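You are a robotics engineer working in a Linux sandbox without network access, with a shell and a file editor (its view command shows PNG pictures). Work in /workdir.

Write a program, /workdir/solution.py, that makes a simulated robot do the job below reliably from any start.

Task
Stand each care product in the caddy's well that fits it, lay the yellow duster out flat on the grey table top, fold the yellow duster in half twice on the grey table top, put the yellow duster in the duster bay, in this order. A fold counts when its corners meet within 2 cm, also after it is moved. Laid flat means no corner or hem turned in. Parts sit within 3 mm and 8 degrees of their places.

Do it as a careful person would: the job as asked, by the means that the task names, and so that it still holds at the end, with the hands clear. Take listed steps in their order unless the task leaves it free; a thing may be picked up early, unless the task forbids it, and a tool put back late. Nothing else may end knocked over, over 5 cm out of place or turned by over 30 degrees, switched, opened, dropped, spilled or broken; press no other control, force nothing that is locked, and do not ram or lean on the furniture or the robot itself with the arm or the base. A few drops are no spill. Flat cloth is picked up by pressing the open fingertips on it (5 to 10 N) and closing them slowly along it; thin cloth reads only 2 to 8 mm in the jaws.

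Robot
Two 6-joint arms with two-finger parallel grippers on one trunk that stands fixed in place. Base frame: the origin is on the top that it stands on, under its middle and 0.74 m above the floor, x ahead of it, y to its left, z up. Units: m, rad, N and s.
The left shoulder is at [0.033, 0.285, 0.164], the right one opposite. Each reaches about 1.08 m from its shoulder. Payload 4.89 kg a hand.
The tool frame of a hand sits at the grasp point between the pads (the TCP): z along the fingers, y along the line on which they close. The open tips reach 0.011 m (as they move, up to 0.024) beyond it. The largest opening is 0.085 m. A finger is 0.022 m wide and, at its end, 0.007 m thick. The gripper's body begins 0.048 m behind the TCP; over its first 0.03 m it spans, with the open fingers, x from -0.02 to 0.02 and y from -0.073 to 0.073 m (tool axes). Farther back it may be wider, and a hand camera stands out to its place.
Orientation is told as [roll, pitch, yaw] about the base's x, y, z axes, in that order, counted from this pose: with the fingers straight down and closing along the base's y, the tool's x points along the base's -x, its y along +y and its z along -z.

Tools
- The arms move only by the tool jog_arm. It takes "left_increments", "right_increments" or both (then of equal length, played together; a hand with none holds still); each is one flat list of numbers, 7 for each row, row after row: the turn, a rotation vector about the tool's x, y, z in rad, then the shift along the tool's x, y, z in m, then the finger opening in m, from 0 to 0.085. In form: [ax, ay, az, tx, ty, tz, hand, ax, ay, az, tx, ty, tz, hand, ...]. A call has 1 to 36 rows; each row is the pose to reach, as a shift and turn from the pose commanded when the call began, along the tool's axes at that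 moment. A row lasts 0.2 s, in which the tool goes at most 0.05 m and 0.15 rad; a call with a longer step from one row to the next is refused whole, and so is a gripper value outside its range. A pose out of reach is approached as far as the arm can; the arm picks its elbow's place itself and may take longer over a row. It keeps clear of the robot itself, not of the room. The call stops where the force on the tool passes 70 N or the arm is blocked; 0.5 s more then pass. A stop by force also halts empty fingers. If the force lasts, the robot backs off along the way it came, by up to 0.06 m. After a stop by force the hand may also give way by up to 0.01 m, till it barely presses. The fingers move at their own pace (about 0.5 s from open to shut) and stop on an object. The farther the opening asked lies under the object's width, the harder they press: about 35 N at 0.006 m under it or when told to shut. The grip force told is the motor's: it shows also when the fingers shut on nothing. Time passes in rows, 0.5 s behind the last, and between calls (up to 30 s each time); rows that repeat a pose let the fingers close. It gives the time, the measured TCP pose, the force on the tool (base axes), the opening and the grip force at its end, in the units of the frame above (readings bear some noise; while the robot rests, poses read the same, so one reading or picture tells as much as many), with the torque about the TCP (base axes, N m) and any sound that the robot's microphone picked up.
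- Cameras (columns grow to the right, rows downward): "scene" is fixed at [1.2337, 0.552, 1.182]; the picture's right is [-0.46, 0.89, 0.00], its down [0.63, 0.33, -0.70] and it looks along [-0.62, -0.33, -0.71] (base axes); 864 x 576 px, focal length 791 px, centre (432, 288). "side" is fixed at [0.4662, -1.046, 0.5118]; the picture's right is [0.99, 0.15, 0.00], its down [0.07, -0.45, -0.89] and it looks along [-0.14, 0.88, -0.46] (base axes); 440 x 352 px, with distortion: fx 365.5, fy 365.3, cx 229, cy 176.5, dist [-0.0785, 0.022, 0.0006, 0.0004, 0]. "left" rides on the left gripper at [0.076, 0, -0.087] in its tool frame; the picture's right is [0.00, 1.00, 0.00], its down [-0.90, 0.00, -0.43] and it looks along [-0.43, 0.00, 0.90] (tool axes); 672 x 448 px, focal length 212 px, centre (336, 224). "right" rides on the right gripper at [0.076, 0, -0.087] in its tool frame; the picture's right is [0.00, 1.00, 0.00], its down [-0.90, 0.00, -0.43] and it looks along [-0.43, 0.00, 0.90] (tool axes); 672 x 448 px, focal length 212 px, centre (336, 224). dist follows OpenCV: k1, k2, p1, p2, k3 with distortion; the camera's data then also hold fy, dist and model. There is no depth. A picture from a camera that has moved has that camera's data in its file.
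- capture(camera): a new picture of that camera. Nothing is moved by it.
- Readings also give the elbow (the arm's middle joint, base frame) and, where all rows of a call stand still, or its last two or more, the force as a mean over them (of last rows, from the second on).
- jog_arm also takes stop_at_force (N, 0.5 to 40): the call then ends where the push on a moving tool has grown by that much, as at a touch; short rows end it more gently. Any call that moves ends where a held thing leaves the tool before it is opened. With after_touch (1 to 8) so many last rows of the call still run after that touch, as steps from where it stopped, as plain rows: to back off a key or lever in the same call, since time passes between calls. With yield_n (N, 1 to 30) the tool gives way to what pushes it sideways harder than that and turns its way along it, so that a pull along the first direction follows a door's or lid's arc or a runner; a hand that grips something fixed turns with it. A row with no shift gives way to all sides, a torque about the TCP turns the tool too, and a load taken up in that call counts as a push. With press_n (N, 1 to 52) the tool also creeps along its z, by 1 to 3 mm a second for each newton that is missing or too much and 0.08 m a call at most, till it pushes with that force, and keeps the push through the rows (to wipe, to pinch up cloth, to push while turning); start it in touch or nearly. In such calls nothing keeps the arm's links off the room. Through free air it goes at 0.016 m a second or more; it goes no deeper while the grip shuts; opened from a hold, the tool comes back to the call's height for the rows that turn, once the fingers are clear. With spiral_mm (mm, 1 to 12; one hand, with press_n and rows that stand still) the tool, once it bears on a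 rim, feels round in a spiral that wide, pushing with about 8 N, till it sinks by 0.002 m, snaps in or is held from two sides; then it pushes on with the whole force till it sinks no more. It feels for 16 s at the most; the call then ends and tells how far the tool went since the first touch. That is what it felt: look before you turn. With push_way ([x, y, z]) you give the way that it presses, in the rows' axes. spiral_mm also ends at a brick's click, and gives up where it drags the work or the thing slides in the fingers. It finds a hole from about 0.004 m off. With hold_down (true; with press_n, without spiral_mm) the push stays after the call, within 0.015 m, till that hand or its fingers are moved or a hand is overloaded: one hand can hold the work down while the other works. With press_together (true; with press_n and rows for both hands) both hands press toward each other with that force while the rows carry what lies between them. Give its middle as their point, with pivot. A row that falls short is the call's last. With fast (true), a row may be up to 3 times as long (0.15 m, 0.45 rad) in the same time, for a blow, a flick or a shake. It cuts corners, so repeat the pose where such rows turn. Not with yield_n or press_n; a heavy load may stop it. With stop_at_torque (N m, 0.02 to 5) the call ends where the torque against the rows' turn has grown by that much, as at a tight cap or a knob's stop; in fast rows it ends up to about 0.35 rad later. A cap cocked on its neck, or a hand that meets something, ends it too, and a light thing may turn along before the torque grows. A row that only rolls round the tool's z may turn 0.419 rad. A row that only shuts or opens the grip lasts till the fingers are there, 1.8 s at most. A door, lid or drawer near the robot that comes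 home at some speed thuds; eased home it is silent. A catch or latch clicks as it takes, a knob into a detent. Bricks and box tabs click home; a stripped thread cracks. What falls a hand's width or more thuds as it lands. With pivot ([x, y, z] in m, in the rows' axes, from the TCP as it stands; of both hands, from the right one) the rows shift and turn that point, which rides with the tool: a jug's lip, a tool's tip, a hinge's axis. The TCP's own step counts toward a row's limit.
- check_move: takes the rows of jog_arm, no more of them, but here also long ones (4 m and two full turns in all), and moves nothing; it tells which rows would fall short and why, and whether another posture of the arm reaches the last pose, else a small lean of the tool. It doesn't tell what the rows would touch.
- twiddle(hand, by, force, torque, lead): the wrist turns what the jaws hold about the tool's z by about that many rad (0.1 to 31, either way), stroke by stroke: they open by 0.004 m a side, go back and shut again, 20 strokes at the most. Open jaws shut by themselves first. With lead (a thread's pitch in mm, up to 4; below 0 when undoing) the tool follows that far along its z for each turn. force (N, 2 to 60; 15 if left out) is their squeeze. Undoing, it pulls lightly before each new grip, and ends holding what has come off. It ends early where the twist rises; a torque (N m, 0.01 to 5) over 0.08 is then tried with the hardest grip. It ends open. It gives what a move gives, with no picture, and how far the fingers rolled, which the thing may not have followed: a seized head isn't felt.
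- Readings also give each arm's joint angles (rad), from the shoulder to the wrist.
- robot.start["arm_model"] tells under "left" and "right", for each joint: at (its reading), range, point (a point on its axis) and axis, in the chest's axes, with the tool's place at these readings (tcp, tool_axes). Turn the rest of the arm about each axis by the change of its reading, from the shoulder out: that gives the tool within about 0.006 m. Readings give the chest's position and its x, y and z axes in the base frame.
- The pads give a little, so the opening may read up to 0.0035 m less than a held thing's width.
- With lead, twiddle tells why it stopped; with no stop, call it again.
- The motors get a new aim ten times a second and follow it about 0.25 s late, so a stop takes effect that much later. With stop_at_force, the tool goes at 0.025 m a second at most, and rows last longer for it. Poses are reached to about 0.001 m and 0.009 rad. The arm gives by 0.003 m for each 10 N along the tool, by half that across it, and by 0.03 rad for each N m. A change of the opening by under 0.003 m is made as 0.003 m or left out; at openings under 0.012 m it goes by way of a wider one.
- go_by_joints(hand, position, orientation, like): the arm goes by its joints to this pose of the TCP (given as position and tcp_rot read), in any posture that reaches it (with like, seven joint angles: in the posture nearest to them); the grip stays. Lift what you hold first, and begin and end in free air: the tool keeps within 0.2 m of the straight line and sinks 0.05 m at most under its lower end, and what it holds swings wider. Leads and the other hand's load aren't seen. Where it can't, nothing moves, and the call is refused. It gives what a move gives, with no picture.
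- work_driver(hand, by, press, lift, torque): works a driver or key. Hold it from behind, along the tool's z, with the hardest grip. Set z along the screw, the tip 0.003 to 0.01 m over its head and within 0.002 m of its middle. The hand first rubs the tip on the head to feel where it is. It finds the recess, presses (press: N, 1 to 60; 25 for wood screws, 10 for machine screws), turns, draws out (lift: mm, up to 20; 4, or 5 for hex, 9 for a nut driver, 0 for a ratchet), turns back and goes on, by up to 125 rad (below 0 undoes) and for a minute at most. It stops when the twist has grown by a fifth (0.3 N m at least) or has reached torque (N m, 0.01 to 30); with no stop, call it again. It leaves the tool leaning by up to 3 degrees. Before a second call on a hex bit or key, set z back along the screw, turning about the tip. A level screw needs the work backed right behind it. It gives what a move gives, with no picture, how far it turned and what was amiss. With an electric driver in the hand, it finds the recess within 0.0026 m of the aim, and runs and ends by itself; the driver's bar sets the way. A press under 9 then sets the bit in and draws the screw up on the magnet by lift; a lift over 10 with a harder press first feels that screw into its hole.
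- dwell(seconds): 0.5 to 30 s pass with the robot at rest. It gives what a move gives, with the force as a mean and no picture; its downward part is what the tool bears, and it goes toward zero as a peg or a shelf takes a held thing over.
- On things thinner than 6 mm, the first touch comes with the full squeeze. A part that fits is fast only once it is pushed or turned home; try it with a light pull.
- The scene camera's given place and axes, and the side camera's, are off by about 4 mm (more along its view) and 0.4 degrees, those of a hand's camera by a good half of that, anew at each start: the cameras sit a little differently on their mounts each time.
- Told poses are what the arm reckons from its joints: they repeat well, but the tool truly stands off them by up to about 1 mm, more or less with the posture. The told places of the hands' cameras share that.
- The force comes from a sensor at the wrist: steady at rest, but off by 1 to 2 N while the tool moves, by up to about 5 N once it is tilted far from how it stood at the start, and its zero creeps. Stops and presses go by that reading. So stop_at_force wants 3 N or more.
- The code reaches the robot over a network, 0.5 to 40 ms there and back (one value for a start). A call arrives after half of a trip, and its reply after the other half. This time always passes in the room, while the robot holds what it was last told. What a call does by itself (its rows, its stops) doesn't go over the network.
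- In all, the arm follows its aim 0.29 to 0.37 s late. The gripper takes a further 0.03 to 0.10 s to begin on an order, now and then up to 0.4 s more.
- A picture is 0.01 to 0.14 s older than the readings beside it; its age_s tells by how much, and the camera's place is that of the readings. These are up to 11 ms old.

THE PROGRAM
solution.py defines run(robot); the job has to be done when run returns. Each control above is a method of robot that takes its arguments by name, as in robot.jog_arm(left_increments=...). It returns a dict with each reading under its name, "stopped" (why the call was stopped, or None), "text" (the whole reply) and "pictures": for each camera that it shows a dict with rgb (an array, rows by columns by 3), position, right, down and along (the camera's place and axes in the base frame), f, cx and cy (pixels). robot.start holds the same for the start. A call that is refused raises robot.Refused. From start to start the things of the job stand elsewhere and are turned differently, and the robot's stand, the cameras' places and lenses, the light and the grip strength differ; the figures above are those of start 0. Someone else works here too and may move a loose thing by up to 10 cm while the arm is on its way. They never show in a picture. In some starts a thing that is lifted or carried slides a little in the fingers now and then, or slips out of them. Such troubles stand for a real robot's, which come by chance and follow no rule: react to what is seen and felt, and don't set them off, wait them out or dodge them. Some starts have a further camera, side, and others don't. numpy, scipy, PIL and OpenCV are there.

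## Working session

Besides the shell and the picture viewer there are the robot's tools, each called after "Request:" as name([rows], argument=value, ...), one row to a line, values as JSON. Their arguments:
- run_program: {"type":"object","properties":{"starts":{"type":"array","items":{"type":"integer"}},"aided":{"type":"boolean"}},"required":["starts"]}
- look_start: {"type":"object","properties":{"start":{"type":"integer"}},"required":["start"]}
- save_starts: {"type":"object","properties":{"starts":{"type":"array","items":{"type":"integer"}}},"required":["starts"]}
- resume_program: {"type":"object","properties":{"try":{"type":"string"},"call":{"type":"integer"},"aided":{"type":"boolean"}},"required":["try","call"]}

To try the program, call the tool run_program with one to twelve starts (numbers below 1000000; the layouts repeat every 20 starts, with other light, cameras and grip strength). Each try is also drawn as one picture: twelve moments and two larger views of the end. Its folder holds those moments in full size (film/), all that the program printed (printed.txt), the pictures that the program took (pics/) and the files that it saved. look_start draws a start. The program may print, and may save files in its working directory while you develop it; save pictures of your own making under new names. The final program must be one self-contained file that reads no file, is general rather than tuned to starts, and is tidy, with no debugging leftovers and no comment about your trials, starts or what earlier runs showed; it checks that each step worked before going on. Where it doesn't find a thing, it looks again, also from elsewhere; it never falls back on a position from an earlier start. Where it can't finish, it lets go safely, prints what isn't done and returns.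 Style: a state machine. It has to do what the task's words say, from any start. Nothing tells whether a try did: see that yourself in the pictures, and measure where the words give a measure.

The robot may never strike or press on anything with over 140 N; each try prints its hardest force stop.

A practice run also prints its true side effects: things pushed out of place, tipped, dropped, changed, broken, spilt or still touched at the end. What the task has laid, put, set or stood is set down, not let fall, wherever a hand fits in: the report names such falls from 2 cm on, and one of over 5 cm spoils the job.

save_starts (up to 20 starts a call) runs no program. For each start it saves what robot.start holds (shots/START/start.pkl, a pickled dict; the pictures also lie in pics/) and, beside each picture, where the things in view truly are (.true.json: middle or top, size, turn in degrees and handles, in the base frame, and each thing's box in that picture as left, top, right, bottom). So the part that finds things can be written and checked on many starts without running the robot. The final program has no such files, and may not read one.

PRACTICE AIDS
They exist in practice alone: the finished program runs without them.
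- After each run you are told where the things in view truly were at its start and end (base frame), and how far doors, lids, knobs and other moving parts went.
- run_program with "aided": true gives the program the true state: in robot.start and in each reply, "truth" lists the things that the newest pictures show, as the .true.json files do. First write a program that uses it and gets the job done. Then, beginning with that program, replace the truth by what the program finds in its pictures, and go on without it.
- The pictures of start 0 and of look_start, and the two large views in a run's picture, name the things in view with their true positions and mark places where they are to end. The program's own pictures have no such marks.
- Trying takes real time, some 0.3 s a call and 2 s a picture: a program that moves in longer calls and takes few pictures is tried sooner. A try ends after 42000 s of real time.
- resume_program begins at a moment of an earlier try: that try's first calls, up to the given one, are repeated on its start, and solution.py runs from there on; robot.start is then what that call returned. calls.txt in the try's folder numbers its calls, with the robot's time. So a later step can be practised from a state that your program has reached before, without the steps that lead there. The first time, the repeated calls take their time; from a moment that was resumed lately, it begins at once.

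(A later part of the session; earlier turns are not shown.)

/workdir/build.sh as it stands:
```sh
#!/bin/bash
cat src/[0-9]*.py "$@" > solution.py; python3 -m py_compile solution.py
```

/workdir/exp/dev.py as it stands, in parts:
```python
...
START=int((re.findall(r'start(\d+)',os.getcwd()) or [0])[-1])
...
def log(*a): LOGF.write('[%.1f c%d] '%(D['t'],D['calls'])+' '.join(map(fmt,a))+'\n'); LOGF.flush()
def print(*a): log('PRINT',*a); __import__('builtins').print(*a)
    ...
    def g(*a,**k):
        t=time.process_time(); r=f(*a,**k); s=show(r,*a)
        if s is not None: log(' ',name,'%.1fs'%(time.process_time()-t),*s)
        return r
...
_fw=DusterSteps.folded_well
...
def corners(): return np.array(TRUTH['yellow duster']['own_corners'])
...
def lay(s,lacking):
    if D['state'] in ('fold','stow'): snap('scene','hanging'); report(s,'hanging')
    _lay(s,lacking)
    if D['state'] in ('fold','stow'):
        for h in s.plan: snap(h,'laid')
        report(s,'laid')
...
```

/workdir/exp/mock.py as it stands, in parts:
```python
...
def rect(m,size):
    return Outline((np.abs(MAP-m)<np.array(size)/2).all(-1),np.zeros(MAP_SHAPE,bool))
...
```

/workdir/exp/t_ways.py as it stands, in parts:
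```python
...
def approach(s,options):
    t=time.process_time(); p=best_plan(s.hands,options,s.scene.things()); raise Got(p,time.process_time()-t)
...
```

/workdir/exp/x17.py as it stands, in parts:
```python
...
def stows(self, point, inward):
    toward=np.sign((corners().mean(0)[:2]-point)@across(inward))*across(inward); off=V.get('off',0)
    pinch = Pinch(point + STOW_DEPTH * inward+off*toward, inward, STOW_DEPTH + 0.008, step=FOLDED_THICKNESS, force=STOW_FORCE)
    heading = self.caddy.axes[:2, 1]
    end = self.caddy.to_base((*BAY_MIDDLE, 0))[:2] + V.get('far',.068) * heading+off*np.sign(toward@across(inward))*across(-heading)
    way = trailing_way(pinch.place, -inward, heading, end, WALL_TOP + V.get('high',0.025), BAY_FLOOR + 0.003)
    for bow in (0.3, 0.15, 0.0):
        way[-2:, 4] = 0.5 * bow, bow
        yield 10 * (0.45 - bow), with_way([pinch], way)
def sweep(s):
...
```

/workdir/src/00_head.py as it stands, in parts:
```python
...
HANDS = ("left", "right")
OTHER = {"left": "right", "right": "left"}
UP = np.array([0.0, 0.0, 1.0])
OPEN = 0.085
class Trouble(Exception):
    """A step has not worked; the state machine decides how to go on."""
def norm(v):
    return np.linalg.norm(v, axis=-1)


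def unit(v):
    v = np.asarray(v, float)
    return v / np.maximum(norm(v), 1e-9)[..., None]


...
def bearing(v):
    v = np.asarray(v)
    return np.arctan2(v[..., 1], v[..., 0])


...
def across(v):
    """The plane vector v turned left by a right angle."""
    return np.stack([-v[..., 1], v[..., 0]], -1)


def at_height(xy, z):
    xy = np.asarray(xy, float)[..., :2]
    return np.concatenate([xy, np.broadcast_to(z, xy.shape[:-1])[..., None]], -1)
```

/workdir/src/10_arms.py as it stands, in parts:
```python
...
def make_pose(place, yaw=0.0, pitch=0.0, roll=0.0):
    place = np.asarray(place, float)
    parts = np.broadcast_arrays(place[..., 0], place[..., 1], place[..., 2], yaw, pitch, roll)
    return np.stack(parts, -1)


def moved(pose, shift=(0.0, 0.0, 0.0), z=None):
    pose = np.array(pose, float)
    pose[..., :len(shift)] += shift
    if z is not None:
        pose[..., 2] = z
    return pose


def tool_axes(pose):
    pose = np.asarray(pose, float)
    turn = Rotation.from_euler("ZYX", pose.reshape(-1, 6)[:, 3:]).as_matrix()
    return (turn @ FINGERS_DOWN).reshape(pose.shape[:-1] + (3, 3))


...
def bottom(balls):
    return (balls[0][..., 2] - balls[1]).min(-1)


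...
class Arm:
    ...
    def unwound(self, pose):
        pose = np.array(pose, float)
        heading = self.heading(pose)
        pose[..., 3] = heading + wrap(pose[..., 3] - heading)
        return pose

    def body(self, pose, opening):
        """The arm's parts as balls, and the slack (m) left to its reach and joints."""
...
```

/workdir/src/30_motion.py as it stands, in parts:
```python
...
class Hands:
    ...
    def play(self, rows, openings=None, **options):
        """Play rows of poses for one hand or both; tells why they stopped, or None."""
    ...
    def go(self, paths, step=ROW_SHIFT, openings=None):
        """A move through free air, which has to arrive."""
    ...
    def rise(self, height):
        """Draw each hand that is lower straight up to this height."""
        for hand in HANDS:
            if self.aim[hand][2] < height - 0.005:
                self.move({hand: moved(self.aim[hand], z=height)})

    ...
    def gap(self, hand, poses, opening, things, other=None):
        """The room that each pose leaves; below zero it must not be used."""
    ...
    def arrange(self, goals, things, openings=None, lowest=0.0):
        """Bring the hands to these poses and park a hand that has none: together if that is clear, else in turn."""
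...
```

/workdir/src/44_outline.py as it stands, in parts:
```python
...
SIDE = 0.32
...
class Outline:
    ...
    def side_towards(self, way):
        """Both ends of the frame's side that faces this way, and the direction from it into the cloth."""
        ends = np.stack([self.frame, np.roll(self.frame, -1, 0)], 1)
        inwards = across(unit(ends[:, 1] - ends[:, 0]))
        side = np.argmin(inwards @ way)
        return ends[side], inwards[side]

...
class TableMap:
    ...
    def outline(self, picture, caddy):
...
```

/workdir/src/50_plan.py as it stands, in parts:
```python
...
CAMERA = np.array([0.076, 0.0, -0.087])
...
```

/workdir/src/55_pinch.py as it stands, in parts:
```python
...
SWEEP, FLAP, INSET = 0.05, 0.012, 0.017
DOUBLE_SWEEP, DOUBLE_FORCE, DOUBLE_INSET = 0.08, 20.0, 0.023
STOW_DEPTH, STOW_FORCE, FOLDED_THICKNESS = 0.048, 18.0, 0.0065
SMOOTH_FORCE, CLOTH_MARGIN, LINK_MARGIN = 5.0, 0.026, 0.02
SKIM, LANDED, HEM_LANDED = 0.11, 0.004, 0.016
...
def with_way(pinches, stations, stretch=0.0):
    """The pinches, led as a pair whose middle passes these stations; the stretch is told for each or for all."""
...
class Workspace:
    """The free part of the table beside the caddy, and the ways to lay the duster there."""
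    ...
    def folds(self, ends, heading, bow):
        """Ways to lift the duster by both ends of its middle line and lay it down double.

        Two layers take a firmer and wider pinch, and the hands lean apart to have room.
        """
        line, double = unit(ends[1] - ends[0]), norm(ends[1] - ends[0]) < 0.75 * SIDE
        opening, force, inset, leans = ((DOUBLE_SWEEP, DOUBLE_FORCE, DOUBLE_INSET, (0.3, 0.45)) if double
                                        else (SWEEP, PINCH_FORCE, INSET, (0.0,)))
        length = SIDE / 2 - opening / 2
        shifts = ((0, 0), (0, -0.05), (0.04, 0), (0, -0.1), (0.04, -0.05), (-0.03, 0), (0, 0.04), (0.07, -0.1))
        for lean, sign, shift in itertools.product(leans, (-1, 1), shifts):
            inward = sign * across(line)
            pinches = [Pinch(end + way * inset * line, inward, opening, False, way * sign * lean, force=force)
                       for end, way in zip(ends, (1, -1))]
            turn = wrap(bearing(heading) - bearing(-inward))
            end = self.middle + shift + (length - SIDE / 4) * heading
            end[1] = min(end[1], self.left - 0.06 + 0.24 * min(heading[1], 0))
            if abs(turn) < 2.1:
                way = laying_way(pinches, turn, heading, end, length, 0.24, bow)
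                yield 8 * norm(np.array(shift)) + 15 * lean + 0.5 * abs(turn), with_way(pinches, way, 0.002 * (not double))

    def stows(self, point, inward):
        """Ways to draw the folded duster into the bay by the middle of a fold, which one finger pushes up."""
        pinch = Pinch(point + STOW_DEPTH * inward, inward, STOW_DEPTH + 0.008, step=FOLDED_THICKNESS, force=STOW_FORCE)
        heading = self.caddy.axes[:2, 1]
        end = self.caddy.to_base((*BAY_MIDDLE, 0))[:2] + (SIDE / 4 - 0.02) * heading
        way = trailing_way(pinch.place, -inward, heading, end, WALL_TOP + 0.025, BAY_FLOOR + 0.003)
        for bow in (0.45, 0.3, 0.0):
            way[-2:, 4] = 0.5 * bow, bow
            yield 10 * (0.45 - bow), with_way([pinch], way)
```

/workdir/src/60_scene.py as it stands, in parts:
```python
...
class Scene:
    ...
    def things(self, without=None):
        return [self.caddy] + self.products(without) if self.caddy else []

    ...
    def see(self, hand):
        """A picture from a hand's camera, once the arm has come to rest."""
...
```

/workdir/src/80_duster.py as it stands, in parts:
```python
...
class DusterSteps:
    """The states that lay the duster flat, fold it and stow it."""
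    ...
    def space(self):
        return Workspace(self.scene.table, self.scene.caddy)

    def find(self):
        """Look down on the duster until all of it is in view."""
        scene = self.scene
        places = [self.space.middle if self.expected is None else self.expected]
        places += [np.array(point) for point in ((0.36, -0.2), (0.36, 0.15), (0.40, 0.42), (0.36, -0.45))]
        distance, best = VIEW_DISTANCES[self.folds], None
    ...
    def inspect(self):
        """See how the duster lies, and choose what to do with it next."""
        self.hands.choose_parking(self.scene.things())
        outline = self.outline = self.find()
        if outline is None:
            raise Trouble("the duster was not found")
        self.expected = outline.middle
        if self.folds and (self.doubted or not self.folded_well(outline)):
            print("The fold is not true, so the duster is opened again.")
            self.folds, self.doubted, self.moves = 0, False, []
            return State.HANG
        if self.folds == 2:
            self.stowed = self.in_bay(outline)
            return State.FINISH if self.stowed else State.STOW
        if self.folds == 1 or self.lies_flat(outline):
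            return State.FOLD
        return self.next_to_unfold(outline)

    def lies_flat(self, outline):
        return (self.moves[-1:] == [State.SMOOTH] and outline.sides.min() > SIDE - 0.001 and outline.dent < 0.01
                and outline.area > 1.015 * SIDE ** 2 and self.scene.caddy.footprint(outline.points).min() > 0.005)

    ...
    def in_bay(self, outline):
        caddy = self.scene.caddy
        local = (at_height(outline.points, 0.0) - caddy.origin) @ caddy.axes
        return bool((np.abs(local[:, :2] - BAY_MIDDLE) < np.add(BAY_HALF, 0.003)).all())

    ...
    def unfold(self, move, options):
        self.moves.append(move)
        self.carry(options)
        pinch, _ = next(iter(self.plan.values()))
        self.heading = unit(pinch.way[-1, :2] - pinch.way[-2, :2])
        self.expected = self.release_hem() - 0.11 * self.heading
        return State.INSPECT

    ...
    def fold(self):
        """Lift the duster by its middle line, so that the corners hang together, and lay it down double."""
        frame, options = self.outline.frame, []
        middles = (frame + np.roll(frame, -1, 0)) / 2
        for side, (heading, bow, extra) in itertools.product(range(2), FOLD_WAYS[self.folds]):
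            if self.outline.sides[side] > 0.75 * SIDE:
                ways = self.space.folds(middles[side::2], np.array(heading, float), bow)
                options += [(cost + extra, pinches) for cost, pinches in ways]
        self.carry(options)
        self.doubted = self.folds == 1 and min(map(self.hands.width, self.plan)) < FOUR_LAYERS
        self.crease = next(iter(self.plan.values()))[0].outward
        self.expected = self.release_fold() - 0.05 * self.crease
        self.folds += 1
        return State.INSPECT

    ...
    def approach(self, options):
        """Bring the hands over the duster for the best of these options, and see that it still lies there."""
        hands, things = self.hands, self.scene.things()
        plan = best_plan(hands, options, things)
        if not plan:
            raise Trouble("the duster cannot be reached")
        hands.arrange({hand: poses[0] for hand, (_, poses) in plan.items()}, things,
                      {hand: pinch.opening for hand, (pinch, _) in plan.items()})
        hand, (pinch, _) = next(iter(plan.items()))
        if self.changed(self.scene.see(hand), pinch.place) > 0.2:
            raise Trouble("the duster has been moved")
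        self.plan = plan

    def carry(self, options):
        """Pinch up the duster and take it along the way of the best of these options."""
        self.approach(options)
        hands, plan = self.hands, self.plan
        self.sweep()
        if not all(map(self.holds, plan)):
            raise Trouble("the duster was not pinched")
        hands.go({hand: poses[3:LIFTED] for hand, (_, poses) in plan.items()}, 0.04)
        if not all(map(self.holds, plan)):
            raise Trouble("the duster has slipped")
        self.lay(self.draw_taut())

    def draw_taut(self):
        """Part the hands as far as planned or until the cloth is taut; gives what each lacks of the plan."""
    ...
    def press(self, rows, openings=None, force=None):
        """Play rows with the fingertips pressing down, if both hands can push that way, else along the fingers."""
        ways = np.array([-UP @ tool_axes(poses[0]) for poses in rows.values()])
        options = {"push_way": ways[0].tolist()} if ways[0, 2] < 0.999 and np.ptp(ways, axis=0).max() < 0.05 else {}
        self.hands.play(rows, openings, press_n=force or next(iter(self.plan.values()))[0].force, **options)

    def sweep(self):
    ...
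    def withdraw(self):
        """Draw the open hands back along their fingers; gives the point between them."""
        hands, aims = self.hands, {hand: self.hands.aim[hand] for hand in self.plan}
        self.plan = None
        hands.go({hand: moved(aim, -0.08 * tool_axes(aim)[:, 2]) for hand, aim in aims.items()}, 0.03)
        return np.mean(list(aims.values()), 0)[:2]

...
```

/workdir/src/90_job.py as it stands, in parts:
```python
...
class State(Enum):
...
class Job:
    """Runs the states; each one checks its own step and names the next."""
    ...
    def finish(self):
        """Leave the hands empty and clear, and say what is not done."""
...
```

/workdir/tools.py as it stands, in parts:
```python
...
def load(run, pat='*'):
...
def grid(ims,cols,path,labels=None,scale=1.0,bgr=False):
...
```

View /workdir/v/g.png

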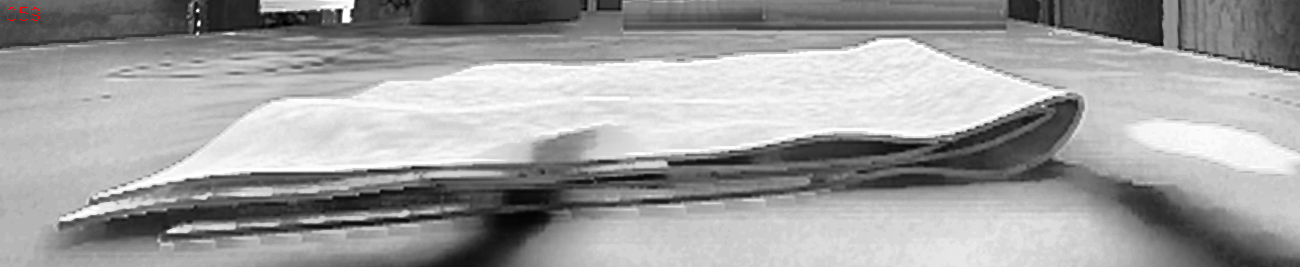

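```bash
cd /workdir; python3 - <<'EOF'
import tools,pickle,cv2,glob
fs=['runs/059_start4/cap_013_peek_hem.pkl','runs/058_start4/cap_002_peek_front.pkl','runs/037_start4/cap_002_inspect_table.pkl','runs/037_start4/cap_018_inspect_bay.pkl']
ims=[cv2.imdecode(pickle.load(open(f,'rb'))['png'],1)[:,:,::-1] for f in fs]
tools.grid(ims,2,'v/g.png',[f[5:] for f in fs])
EOF
cat src/10_arms.py; grep peek runs/058_start4/log.txt
```

```text
# ---------------------------------------------------------------- the arms

UPPER_ARM, FOREARM, WRIST_LINK, TOOL_LENGTH = 0.425, 0.392, 0.1, 0.242
SHOULDER_SIDE, FOREARM_SIDE, WRIST_SIDE = 0.138, 0.007, 0.134
WRIST_TURN = 2.95
FINGERS_DOWN = np.diag([-1.0, 1.0, -1.0])
MAST = [((0.0, 0.0, 0.03), (-0.02, 0.0, 0.09), 3, 0.048),
        ((-0.02, 0.0, 0.10), (-0.24, 0.0, 1.0), 24, 0.030)]


def make_pose(place, yaw=0.0, pitch=0.0, roll=0.0):
    place = np.asarray(place, float)
    parts = np.broadcast_arrays(place[..., 0], place[..., 1], place[..., 2], yaw, pitch, roll)
    return np.stack(parts, -1)


def moved(pose, shift=(0.0, 0.0, 0.0), z=None):
    pose = np.array(pose, float)
    pose[..., :len(shift)] += shift
    if z is not None:
        pose[..., 2] = z
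    return pose


def tool_axes(pose):
    pose = np.asarray(pose, float)
    turn = Rotation.from_euler("ZYX", pose.reshape(-1, 6)[:, 3:]).as_matrix()
    return (turn @ FINGERS_DOWN).reshape(pose.shape[:-1] + (3, 3))


def tip_length(opening):
    """How far the fingertips reach beyond the grasp point."""
    return math.sqrt(0.0571 ** 2 - (opening / 2 - 0.0049) ** 2) - 0.0325


def strung(links):
    """Balls (centres, radii) along links given as (start, end, count, radius)."""
    centres = [np.linspace(a, b, n, axis=-2) for a, b, n, _ in links]
    radii = [np.full(n, r) for _, _, n, r in links]
    return np.concatenate(centres, -2), np.concatenate(radii)


def joined(*balls):
    return np.concatenate([c for c, _ in balls], -2), np.concatenate([r for _, r in balls])


def ball_gap(a, b):
    """The least distance between two sets of balls."""
    (p, r), (q, s) = a, b
    square = dot(p, p)[..., None] + dot(q, q)[..., None, :] - 2 * p @ np.swapaxes(q, -1, -2)
    return (np.sqrt(np.maximum(square, 0)) - r[:, None] - s).min((-1, -2))


def carried(balls, pose):
    """Balls given in the tool frame, with the tool at this pose."""
    return pose[..., None, :3] + balls[0] @ np.swapaxes(tool_axes(pose), -1, -2), balls[1]


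def bottom(balls):
    return (balls[0][..., 2] - balls[1]).min(-1)


def finger_balls(opening):
    """Both fingers with their links, in the tool frame."""
    half, tip = opening / 2, tip_length(opening)
    knuckle = (0.055 + 0.008 * opening / OPEN, -0.063 - 0.024 * opening / OPEN)
    links = []
    for x, y in itertools.product((-1, 1), repeat=2):
        pad, joint = y * (half + 0.0035), (0.007 * x, y * (half + 0.024), tip - 0.051)
        links += [((0.007 * x, pad, tip - 0.004), (0.007 * x, pad, tip - 0.034), 4, 0.005),
                  ((0.007 * x, y * (half + 0.010), tip - 0.040), joint, 2, 0.009),
                  (joint, (0.007 * x, y * knuckle[0], knuckle[1]), 3, 0.011),
                  ((0.013 * x, y * (half + 0.008), tip - 0.046), (0.013 * x, y * 0.014, -0.075), 3, 0.008)]
    return strung(links)


PALM = strung([((0, -0.028, -0.068), (0, 0.028, -0.068), 3, 0.021),
               ((0, 0, -0.105), (0, 0, -0.20), 4, 0.042),
               ((-0.046, -0.01, -0.092), (-0.046, 0.01, -0.092), 2, 0.022),
               ((0.055, 0, -0.108), (0.080, 0, -0.094), 2, 0.020)])


class Arm:
    """Closed-form kinematics of one arm, elbow up, for one pose or many."""

    def __init__(self, start, hand):
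        self.foot = np.add(start["chest position"], start["arm_model"][hand]["point"][0])
        self.inward = -1.0 if hand == "left" else 1.0

    def heading(self, pose):
        wrist = pose[..., :3] - TOOL_LENGTH * tool_axes(pose)[..., 2] - self.foot
        side = np.arcsin(WRIST_SIDE / np.maximum(norm(wrist[..., :2]), WRIST_SIDE))
        return bearing(wrist) - self.inward * side

    def unwound(self, pose):
        pose = np.array(pose, float)
        heading = self.heading(pose)
        pose[..., 3] = heading + wrap(pose[..., 3] - heading)
        return pose

    def body(self, pose, opening):
        """The arm's parts as balls, and the slack (m) left to its reach and joints."""
        pose = np.asarray(pose, float)
        axes, heading = tool_axes(pose), self.heading(pose)
        fingers = axes[..., 2]
        ahead = at_height(direction(heading), 0.0)
        side = self.inward * np.cross(UP, ahead)
        link = unit(np.cross(fingers, self.inward * side))
        wrist = pose[..., :3] - TOOL_LENGTH * fingers
        bend = wrist - WRIST_LINK * link
        out, high = dot(bend - self.foot, ahead), bend[..., 2] - self.foot[2]
        span = np.hypot(out, high)
        cosine = (UPPER_ARM ** 2 + span ** 2 - FOREARM ** 2) / (2 * UPPER_ARM * np.maximum(span, 1e-3))
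        lean = np.arctan2(out, high) - np.arccos(np.clip(cosine, -1, 1))
        foot = np.broadcast_to(self.foot, ahead.shape)
        elbow = foot + UPPER_ARM * (np.sin(lean)[..., None] * ahead + np.cos(lean)[..., None] * UP)
        end = bend - (WRIST_SIDE - FOREARM_SIDE) * side
        slack = np.minimum.reduce([
            UPPER_ARM + FOREARM - 0.006 - span, span - 0.14, 0.2 * (lean + 1.55),
            norm((wrist - self.foot)[..., :2]) - WRIST_SIDE - 0.015,
            0.2 * (WRIST_TURN - np.abs(pose[..., 3] - heading))])
        return {
            "slack": slack,
            "fingers": carried(finger_balls(opening), pose),
            "palm": carried(PALM, pose),
            "wrist": strung([(wrist, wrist - 0.02 * fingers, 2, 0.046),
                             (wrist, bend - 0.02 * link, 4, 0.044),
                             (bend, end - 0.02 * side, 4, 0.044)]),
            "forearm": strung([(end, elbow + FOREARM_SIDE * side, 10, 0.047)]),
            "trunk": strung([(foot - 0.15 * UP, foot - 0.11 * UP, 2, 0.076),
                             (foot - 0.06 * UP, foot + 0.02 * UP, 3, 0.064),
                             (foot, foot + 0.165 * side, 5, 0.064),
                             (foot + SHOULDER_SIDE * side, elbow + SHOULDER_SIDE * side, 11, 0.056),
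                             (elbow, elbow + 0.165 * side, 4, 0.064)]),
        }


def whole(body):
    return joined(*(body[part] for part in ("fingers", "palm", "wrist", "forearm", "trunk")))


def own_gap(body):
    """The room that an arm keeps from its limits, from itself, from the mast and from the table."""
    hand = joined(body["fingers"], body["palm"])
    return np.minimum.reduce([body["slack"] + 0.02, ball_gap(joined(hand, body["wrist"]), body["trunk"]),
                              ball_gap(hand, body["forearm"]), ball_gap(whole(body), strung(MAST)),
                              bottom(body["fingers"]) + 0.04, bottom(joined(body["palm"], body["wrist"])) + 0.005])


[474.2 c0] peek right [0.42, -0.0407, 0.0569, 1.5708, -1.0, 0.0] 0.0134 0.0426
[477.9 c2]   cap 1 right peek_hem
[477.9 c2] peek left [0.415, -0.0, 0.0512, -3.1416, -0.95, 0.0] 0.0138 0.0368
[484.1 c4]   cap 2 left peek_front
[484.1 c4] peek left [0.42, 0.0337, 0.0569, -1.5708, -1.0, 0.0] 0.0134 0.0426
[487.5 c6]   cap 3 left peek_fold1
```

View /workdir/v/g.png

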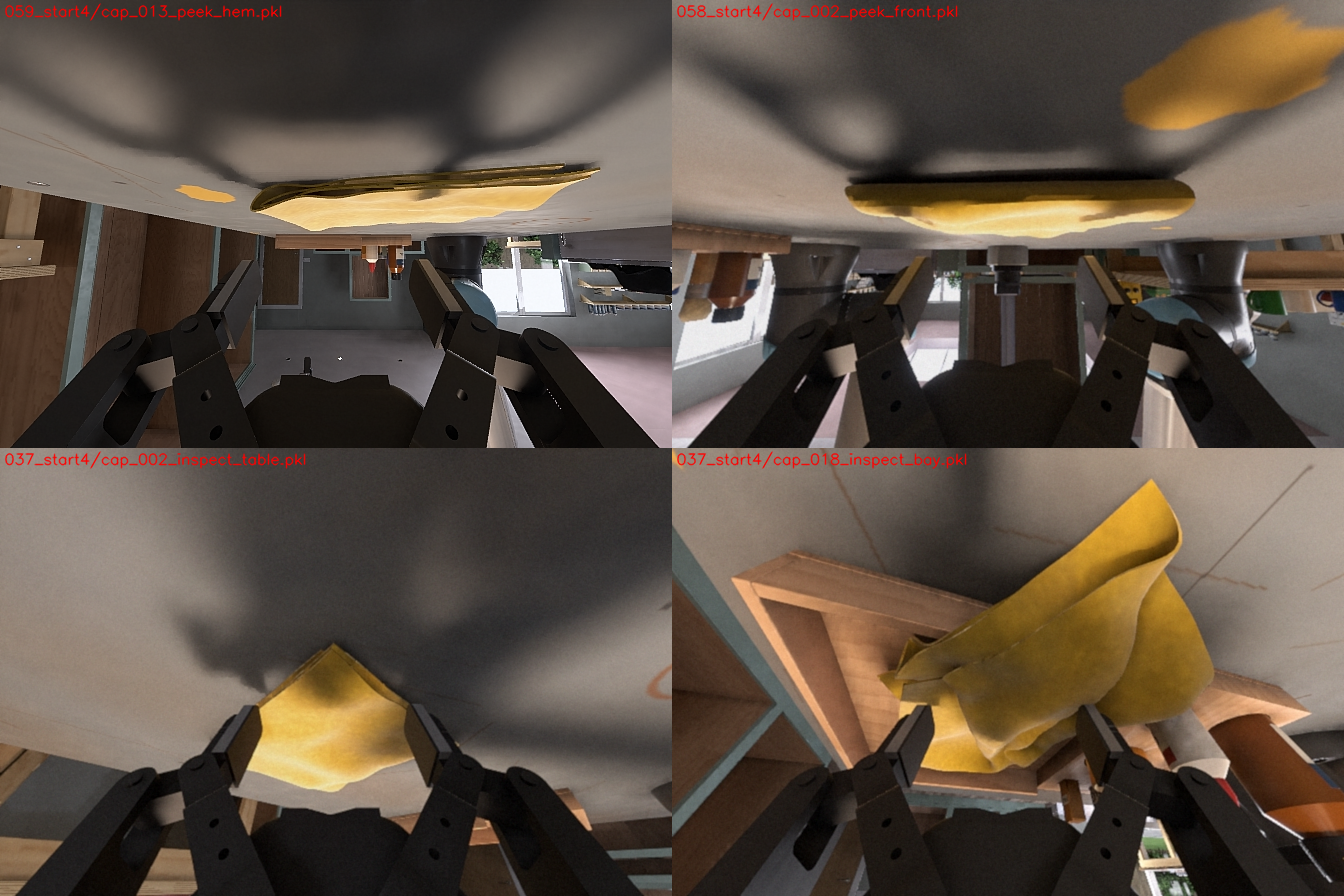

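```bash
cd /workdir; cp -r src old/src_before062; python3 - <<'EOF'
import re
def sub(f,a,b):
    s=open(f).read(); assert s.count(a)==1,(f,a,s.count(a)); open(f,'w').write(s.replace(a,b))
P='src/55_pinch.py'; Dd='src/80_duster.py'
sub(P,'''DOUBLE_SWEEP, DOUBLE_FORCE, DOUBLE_INSET = 0.08, 20.0, 0.023
STOW_DEPTH, STOW_FORCE, FOLDED_THICKNESS = 0.048, 18.0, 0.0065
''','''DOUBLE_SWEEP, DOUBLE_FORCE, DOUBLE_INSET = 0.06, 20.0, 0.023
RIDGE_SWEEP, RIDGE_WIDTH, RIDGE_FORCE = 0.036, 0.012, 14.0
STOW_DEPTH, STOW_FORCE, FOLDED_THICKNESS = 0.024, 10.0, 0.005
''')
sub(P,'''        length = SIDE / 2 - opening / 2
''','''        length = (SIDE - opening - 0.02 * double) / 2
''')
sub(P,'''(SIDE / 4 - 0.02) * heading
        way = trailing''','''(SIDE / 4 - 0.006) * heading
        way = trailing''')
sub(P,'''        for bow in (0.45, 0.3, 0.0):
            way[-2:, 4] = 0.5 * bow, bow
            yield 10 * (0.45 - bow), with_way([pinch], way)''','''        for bow in (0.3, 0.15, 0.0):
            way[-2:, 4] = 0.5 * bow, bow
            yield 10 * (0.3 - bow), with_way([pinch], way)''')
sub(Dd,'''        if not plan:
            raise Trouble("the duster cannot be reached")''','''        if not plan:
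            self.doubted = True
            raise Trouble("the duster cannot be reached")''')
sub(Dd,'''    def carry(self, options):
        """Pinch up the duster and take it along the way of the best of these options."""
        self.approach(options)
        hands, plan = self.hands, self.plan
        self.sweep()
''','''    def carry(self, options, ridged=False):
        """Pinch up the duster and take it along the way of the best of these options."""
        self.approach(options)
        hands, plan, self.doubted = self.hands, self.plan, True
        if ridged:
            self.raise_ridge()
        self.sweep()
''')
sub(Dd,'''        self.lay(self.draw_taut())
''','''        self.lay(self.draw_taut())
        self.doubted = False
''')
sub(Dd,'''        self.carry(options)
        self.doubted = self.folds == 1''','''        self.carry(options, ridged=self.folds == 1)
        self.doubted = self.folds == 1''')
sub(Dd,'''        self.hands.play(rows, openings, press_n=force or next(iter(self.plan.values()))[0].force, **options)
''','''        stopped = self.hands.play(rows, openings, press_n=force or self.pinch.force, **options)
        if stopped:
            raise Trouble(stopped)

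    def raise_ridge(self):
        """Push up one low ridge in both layers, so that a longer sweep gathers them into the same loop."""
        hands, rows = self.hands, {}
        for hand, (pinch, poses) in self.plan.items():
            sweep, openings = replace(pinch, opening=RIDGE_SWEEP).sweep(poses[1, 3])
            kept = np.minimum(np.arange((openings > RIDGE_WIDTH).sum() + 1), (openings > RIDGE_WIDTH).sum() - 1)
            rows[hand], openings = sweep[kept], openings[kept]
        hands.go({hand: [backed(poses[0], 0.025), poses[0]] for hand, poses in rows.items()},
                 openings=dict.fromkeys(rows, RIDGE_SWEEP))
        self.press(rows, dict.fromkeys(rows, openings), RIDGE_FORCE)
        hands.play({hand: [moved(hands.aim[hand], z * UP) for z in (0.006, 0.012, 0.014)] for hand in rows},
                   dict.fromkeys(rows, (RIDGE_WIDTH, RIDGE_WIDTH + 0.004, DOUBLE_SWEEP)))
        hands.go({hand: moved(pinch.sweep(poses[1, 3])[0][0], 0.008 * UP) for hand, (pinch, poses) in self.plan.items()})
''')
sub(Dd,'''        return Workspace(self.scene.table, self.scene.caddy)
''','''        return Workspace(self.scene.table, self.scene.caddy)

    @property
    def pinch(self):
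        """The first pinch of the plan in hand."""
        return next(iter(self.plan.values()))[0]
''')
sub(Dd,'''        pinch, _ = next(iter(self.plan.values()))
        self.heading = unit(pinch.way[-1, :2] - pinch.way[-2, :2])''','''        self.heading = unit(self.pinch.way[-1, :2] - self.pinch.way[-2, :2])''')
sub(Dd,'''self.crease = next(iter(self.plan.values()))[0].outward''','''self.crease = self.pinch.outward''')
sub(Dd,'''moved(aim, -0.08 * tool_axes(aim)[:, 2])''','''backed(aim, 0.08)''')
sub('src/10_arms.py','''def tip_length(opening):''','''def backed(pose, distance):
    """A pose drawn back along its fingers."""
    return moved(pose, -distance * tool_axes(pose)[:, 2])


def tip_length(opening):''')
EOF
cat > exp/d62.py <<'EOF'

# ======== cycles with close views
CAP=1120
def view(tag,target,out,away,high,pitch):
    H=JOB.hands; things=JOB.scene.things(); out=np.array(out,float); best=[]
    for hand in HANDS:
        pose=make_pose([0,0,0],bearing(-out),pitch); pose[:3]=at_height(np.array(target)+away*out,high)-tool_axes(pose)@CAMERA; pose=H.arm[hand].unwound(pose)
        b=H.arm[hand].body(pose,OPEN); g=H.gap(hand,pose[None],OPEN,things,H.parked[OTHER[hand]])[0]
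        if g>0.004 and bottom(b['fingers'])>.025: best.append((norm(pose[:3]-H.aim[hand][:3])+.1*abs(pose[3]-H.aim[hand][3]),hand,pose))
    log('view',tag,len(best))
    for _,hand,pose in sorted(best,key=lambda b:b[0]):
        try:
            H.arrange({hand:moved(pose,z=max(pose[2],.12))},things); H.go({hand:pose}); D['tag']=tag; JOB.scene.see(hand); D['tag']=''; return True
        except Trouble as t: log('view trouble',t); H.rise(.14)
        finally: D['tag']=''
def views(s):
    c=corners().mean(0)[:2]; o=s.outline; u=-o.side_towards(s.crease)[1]; n=across(u)*np.sign((c-o.middle)@across(u)); bay=s.in_bay(o); H=JOB.hands
    k=corners(); order=np.argsort(k[:,2]); a=k[order,:2]@u; b=k[order,:2]@n
    log('STACK','bay' if bay else 'table','order',order,'along',((a-a[1:3].mean())*1000).round(),'side',((b-b.mean())*1000).round(),'z',(k[order,2]*1000).round(),'gap',round(1000*norm(k[:,None]-k).max()),'sides',(o.sides*1000).round(),'dent',round(o.dent*1000),'u',u,'n',n,'len',round(1000*np.ptp(o.points@u)),'wid',round(1000*np.ptp(o.points@n)))
    if bay:
        any(view('top',c,w,.0,.155,0.) for w in (n,-u,u,-n))
        view('oblique',c,unit(n-u),.07,.11,-.45)
    else:
        any(view('top',c,w,.0,.14,0.) for w in (n,-u,u,-n))
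        view('hem',c+.012*u,n,.06,.038,-1.0); H.rise(.12)
        view('tail',c-.012*n,-u,.06,.038,-1.0) or view('diag',c,unit(n-u),.06,.038,-1.0)
    H.rise(.14)
def folded_well(s,o):
    r=_fw(s,o); c=corners(); d=np.sort(norm(c[:,None]-c)[np.triu_indices(4,1)]); gap=d[1] if s.folds==1 else d[-1]
    log('FOLDED?',s.folds,r,'gap',round(gap*1000),(c-c.mean(0))*1000)
    if s.folds==2 and gap<.06: views(s)
    return gap<(.022 if s.folds==1 else .03)
DusterSteps.folded_well=folded_well
if START%2: STOW_DEPTH,STOW_FORCE=.030,8.
_step2=Job.step
def step(job,state):
    new=_step2(job,state); s=job.duster
    if new is State.FINISH and s.stowed and D['t']<CAP-260:
        log('CYCLE'); s.folds,s.moves,s.stowed=0,[],False; return State.HANG
    if new in (State.HANG,State.OPEN_OUT) and D['t']>CAP-150 or new in (State.SPREAD,State.SMOOTH) and D['t']>CAP-80 or D['t']>CAP: return State.FINISH
    return new
Job.step=step
EOF
./build.sh exp/dev.py exp/d62.py; grep -n "^CAMERA" src/*; python3 exp/t_ways.py 3 6 9 11 14; sed -n 1,60p exp/mock.py
```

```text
src/50_plan.py:3:CAMERA = np.array([0.076, 0.0, -0.087])
3 [0.38 0.  ] Slr[0,0|0.28,0.00 t0.0 b0.0] Mrl[0,0|0.56,0.00 t0.0 b0.0] Srl[0,0|0.47,0.00 t0.0 b0.0] Mlr[0,0|0.19,0.00 t0.0 b0.0] F1rl[0,0|0.43,0.00 t0.0 b0.6] F2lr[-0.3,0.3|0.42,-0.00 t-1.6 b0.9] STl[0|0.44,0.40 t1.6 b0.1]
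6 [ 0.38 -0.1 ] Slr[0,0|0.28,-0.10 t0.0 b0.0] Mrl[0,0|0.56,-0.10 t0.0 b0.0] Srl[0,0|0.47,-0.10 t0.0 b0.0] Mlr[0,0.35|0.19,-0.10 t0.0 b0.0] F1rl[0,0|0.43,-0.10 t0.0 b0.6] F2rl[0.3,-0.3|0.42,-0.10 t1.6 b0.9] STl[0|0.44,0.30 t1.6 b0.1]
9 [0.38 0.  ] Slr[0,0|0.28,0.00 t0.0 b0.0] Mrl[0,0|0.56,0.00 t0.0 b0.0] Srl[0,0|0.47,0.00 t0.0 b0.0] Mlr[0,0|0.19,0.00 t0.0 b0.0] F1rl[0,0|0.43,0.00 t0.0 b0.6] F2rl[0.3,-0.3|0.42,0.00 t1.6 b0.9] STl[0|0.44,0.50 t1.6 b0.1]
11 [ 0.33 -0.05] Slr[0,0|0.23,-0.05 t0.0 b0.0] Mrl[0,0|0.51,-0.05 t0.0 b0.0] Srl[0,0|0.42,-0.05 t0.0 b0.0] Mlr[0,0.35|0.14,-0.05 t0.0 b0.0] F1rl[0,0|0.38,-0.05 t0.0 b0.6] F2rl[-0.3,0.3|0.33,-0.06 t0.0 b0.9] STl[0|0.39,0.35 t0.0 b0.1]
14 [0.38 0.  ] Slr[0,0|0.28,0.00 t0.0 b0.0] Mrl[0,0|0.56,0.00 t0.0 b0.0] Srl[0,0|0.47,0.00 t0.0 b0.0] Mlr[0,0|0.19,0.00 t0.0 b0.0] F1rl[0,0|0.43,0.00 t0.0 b0.6] F2rl[0.3,-0.3|0.42,0.00 t1.6 b0.9] STl[0|0.44,0.50 t1.6 b0.1]
import os,sys,glob,pickle,numpy as np,tools,cv2
os.makedirs('/tmp/mock_start4',exist_ok=True); os.chdir('/tmp/mock_start4'); os.system('rm -f *')
exec(compile(open('/workdir/solution.py').read(),'solution.py','exec'),globals())
class Robot:
    class Refused(Exception): pass
    def __init__(s,k):
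        s.start=pickle.load(open(f'/workdir/shots/{k}/start.pkl','rb')); s.r={q:v for q,v in s.start.items() if q!='pictures'}; s.pic=None
    def jog_arm(s,**a):
        for h in HANDS:
            if h+'_increments' not in a: continue
            R=np.reshape(a[h+'_increments'],(-1,7)); assert 1<=len(R)<=36
            Q=np.vstack([np.zeros(7),R]); rot=Rotation.from_rotvec(Q[:,:3])
            assert norm(np.diff(Q[:,3:6],axis=0)).max()<=.05 and (rot[:-1].inv()*rot[1:]).magnitude().max()<=.15,(h,R)
            r,p,y=s.r[h+'_tcp_rot']; A=tool_axes(make_pose((0,0,0),y,p,r)); s.r[h+'_position']=s.r[h+'_position']+A@R[-1,3:6]
            s.r[h+'_tcp_rot']=Rotation.from_matrix(A@rot[-1].as_matrix()@FINGERS_DOWN).as_euler('ZYX')[::-1]; s.r[h+'_width']=max(R[-1,6],.002)
        s.r['time']+=.5+.2*len(R); return dict(s.r,stopped=None)
    def capture(s,camera): return dict(s.r,stopped=None,pictures={camera:s.pic})
time.sleep=lambda t:None
rb=Robot(4); JOB=Job(rb); sc=JOB.scene; du=JOB.duster
cs=tools.caps('/workdir/runs/007_start4','look'); t=cs[0]['truth']['oak caddy']
sc.caddy=Caddy(at_height(np.array(t['centre'][:2])-(.105,0),0.),0.); top=sc.caddy.origin[:2]-(.03,.33); sc.table=np.array([top-TABLE_SIZE/2,top+TABLE_SIZE/2]); sc.seated=list(KINDS)
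Job.step=lambda j,st:(log('STATE',st.name),_step(j,st))[1]
def rect(m,size):
    return Outline((np.abs(MAP-m)<np.array(size)/2).all(-1),np.zeros(MAP_SHAPE,bool))
for c in cs:
    rb.pic=c; TRUTH.update(c['truth']); st=JOB.step(State.INSPECT); print(st,JOB.step(st))
DusterSteps.changed=lambda *a:0
for k in range(6):
    du.outline=rect((.38,0),(.32,.32)); print(JOB.step(State.SPREAD))
du.outline=rect((.38,0),(.32,.32)); print(JOB.step(State.FOLD),du.crease,du.expected)
du.outline=rect((.38,0),(.16,.32)); print(JOB.step(State.FOLD),du.crease,du.expected)
du.outline=rect((.38,0),(.16,.16)); print(JOB.step(State.STOW),du.crease,du.expected,du.in_bay(rect(du.expected,(.16,.16))))
JOB.finish()
```

```bash
cd /workdir; python3 - <<'EOF'
def sub(f,a,b):
    s=open(f).read(); assert s.count(a)==1,(f,a,s.count(a)); open(f,'w').write(s.replace(a,b))
Dd='src/80_duster.py'
sub(Dd,'''        self.expected = outline.middle
        if self.folds and (self.doubted or not self.folded_well(outline)):
            print("The fold is not true, so the duster is opened again.")
            self.folds, self.doubted, self.moves = 0, False, []
''','''        self.expected, doubted, self.doubted = outline.middle, self.doubted, False
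        if self.folds and (doubted or not self.folded_well(outline)):
            print("The fold is not true, so the duster is opened again.")
            self.folds, self.moves = 0, []
''')
sub(Dd,"if self.folds == 1 or self.lies_flat(outline):","if self.folds == 1 or (not doubted and self.lies_flat(outline)):")
s=open('exp/mock.py').read()
s=s.replace("du.outline=rect((.38,0),(.16,.16)); print(JOB.step(State.STOW)","du.outline=rect((.38,0),(.16,.16)); TRUTH['yellow duster']['own_corners']=[[.3,float(os.environ.get('SY',-1))*.08,.001*i] for i in range(4)]; 'views' in globals() and views(du); print(JOB.step(State.STOW)")
s=s.replace("JOB.finish()","du.outline=rect(du.expected,(.16,.16)); TRUTH['yellow duster']['own_corners']=[[.44-float(os.environ.get('SY',-1))*.08,.35,.001*i] for i in range(4)]; 'views' in globals() and views(du); JOB.finish()")
s=s.replace("du.outline=rect((.38,0),(.32,.32)); print(JOB.step(State.FOLD)","du.outline=rect((.38,0),(.32,.32)); print(JOB.step(State.SMOOTH),JOB.step(State.SMOOTH));print(JOB.step(State.FOLD)")
open('exp/mock.py','w').write(s)
EOF
./build.sh exp/dev.py exp/d62.py; for sy in -1 1; do SY=$sy PYTHONPATH=$PYTHONPATH:/workdir python3 exp/mock.py 2>&1 | tail -8; grep -E "view|STACK|CRASH" /tmp/mock_start4/log.txt; done;  grep -A22 "STATE FOLD" /tmp/mock_start4/log.txt | tail -23 | cut -c1-230
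```

```text
State.INSPECT
State.INSPECT
State.INSPECT State.INSPECT
State.INSPECT [ 1. -0.] [0.39377127 0.        ]
fold: no clear way for the right hand
State.RECOVER_DUSTER [ 1. -0.] [0.39377127 0.        ]
State.INSPECT [0. 1.] [0.442     0.4776447] False
Not done: the duster is not folded and in its bay
[340.0 c166] STACK table order [0, 1, 2, 3] along [0.0, 0.0, 0.0, 0.0] side [0.0, 0.0, 0.0, 0.0] z [0.0, 1.0, 2.0, 3.0] gap 3 sides [159.0, 157.0, 159.0, 157.0] dent 1 u [1.0, -0.0] n [-0.0, -1.0] len 157 wid 159
[340.0 c166] view top 2
[346.2 c169] view hem 2
[350.1 c173] view tail 2
[372.9 c185] STACK table order [0, 1, 2, 3] along [0.0, 0.0, 0.0, 0.0] side [0.0, 0.0, 0.0, 0.0] z [0.0, 1.0, 2.0, 3.0] gap 3 sides [157.0, 159.0, 157.0, 159.0] dent 1 u [0.0, 1.0] n [1.0, -0.0] len 157 wid 159
[372.9 c185] view top 1
[379.1 c188] view hem 0
[380.0 c189] view tail 2
State.INSPECT
State.INSPECT
State.INSPECT State.INSPECT
State.INSPECT [ 1. -0.] [0.39377127 0.        ]
fold: no clear way for the right hand
State.RECOVER_DUSTER [ 1. -0.] [0.39377127 0.        ]
State.INSPECT [0. 1.] [0.442     0.4776447] False
Not done: the duster is not folded and in its bay
[340.0 c166] STACK table order [0, 1, 2, 3] along [0.0, 0.0, 0.0, 0.0] side [0.0, 0.0, 0.0, 0.0] z [0.0, 1.0, 2.0, 3.0] gap 3 sides [159.0, 157.0, 159.0, 157.0] dent 1 u [1.0, -0.0] n [0.0, 1.0] len 157 wid 159
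[340.0 c166] view top 2
[344.0 c169] view hem 1
[349.3 c173] view tail 2
[349.3 c173] view trouble no clear way for the right hand
[373.2 c186] STACK table order [0, 1, 2, 3] along [0.0, 0.0, 0.0, 0.0] side [0.0, 0.0, 0.0, 0.0] z [0.0, 1.0, 2.0, 3.0] gap 3 sides [157.0, 159.0, 157.0, 159.0] dent 1 u [0.0, 1.0] n [-1.0, 0.0] len 157 wid 159
[373.2 c186] view top 2
[375.4 c189] view hem 0
[376.3 c190] view tail 0
[376.3 c190] view diag 0
[332.3 c165] STATE FOLD
[332.3 c165]   best_plan 0.8s [[right, [0.3245, 0.0], [0.0, -1.0], -0.3, [0.3173, 0.0, 0.0266, 0.0, -0.3, -0.0], [0.3133, 0.0038, 0.0304, 0.0, -0.3, -0.6]], [left, [0.436, 0.0], [0.0, -1.0], 0.3, [0.4432, 0.0, 0.0266, -3.1416, -0.
[340.0 c166]   jog 36   l [0.4432, 0.0, 0.0987, -3.1416, -0.3, -0.0] w 0.06 F [0.0, 0.0, 0.0]
[340.0 c166] PRINT fold: no clear way for the right hand
[340.0 c166] PRINT State.RECOVER_DUSTER [1.0, -0.0] [0.3938, 0.0]
[340.0 c166] STACK table order [0, 1, 2, 3] along [0.0, 0.0, 0.0, 0.0] side [0.0, 0.0, 0.0, 0.0] z [0.0, 1.0, 2.0, 3.0] gap 3 sides [159.0, 157.0, 159.0, 157.0] dent 1 u [1.0, -0.0] n [0.0, 1.0] len 157 wid 159
[340.0 c166] view top 2
[343.1 c167]   jog 13   l [0.3, 0.004, 0.1221, -1.5708, 0.0, 0.0] w 0.085 F [0.0, 0.0, 0.0] r [0.5, -0.5, 0.4021, 0.0, 0.0, -0.0] w 0.085 F [0.0, 0.0, 0.0]
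[344.0 c168]   jog 2   l [0.3, 0.004, 0.0551, -1.5708, 0.0, 0.0] w 0.085 F [0.0, 0.0, 0.0]
[344.0 c169]   cap 29 left start_top
[344.0 c169] view hem 1
[347.5 c170]   jog 15   l [0.5, 0.5, 0.4021, 0.0, 0.0, 0.0] w 0.085 F [0.0, 0.0, 0.0] r [0.312, 0.0257, 0.1221, -1.5708, -1.0, 0.0] w 0.085 F [0.0, 0.0, 0.0]
[348.4 c171]   jog 2   r [0.312, 0.0257, 0.057, -1.5708, -1.0, 0.0] w 0.085 F [0.0, 0.0, 0.0]
[348.4 c172]   cap 30 right start_hem
[349.3 c173]   jog 2   r [0.312, 0.0257, 0.1221, -1.5708, -1.0, 0.0] w 0.085 F [0.0, 0.0, 0.0]
[349.3 c173] view tail 2
[349.3 c173] view trouble no clear way for the right hand
[350.0 c174]   jog 1   r [0.312, 0.0257, 0.1421, -1.5708, -1.0, 0.0] w 0.085 F [0.0, 0.0, 0.0]
[353.3 c175]   jog 14   l [0.3543, 0.068, 0.1221, 0.0, -1.0, 0.0] w 0.085 F [0.0, 0.0, 0.0] r [0.5, -0.5, 0.4021, 0.0, 0.0, 0.0] w 0.085 F [0.0, 0.0, 0.0]
[354.2 c176]   jog 2   l [0.3543, 0.068, 0.057, 0.0, -1.0, 0.0] w 0.085 F [0.0, 0.0, 0.0]
[354.2 c177]   cap 31 left start_tail
[355.1 c178]   jog 2   l [0.3543, 0.068, 0.1421, 0.0, -1.0, 0.0] w 0.085 F [0.0, 0.0, 0.0]
[355.1 c178] STATE STOW
```

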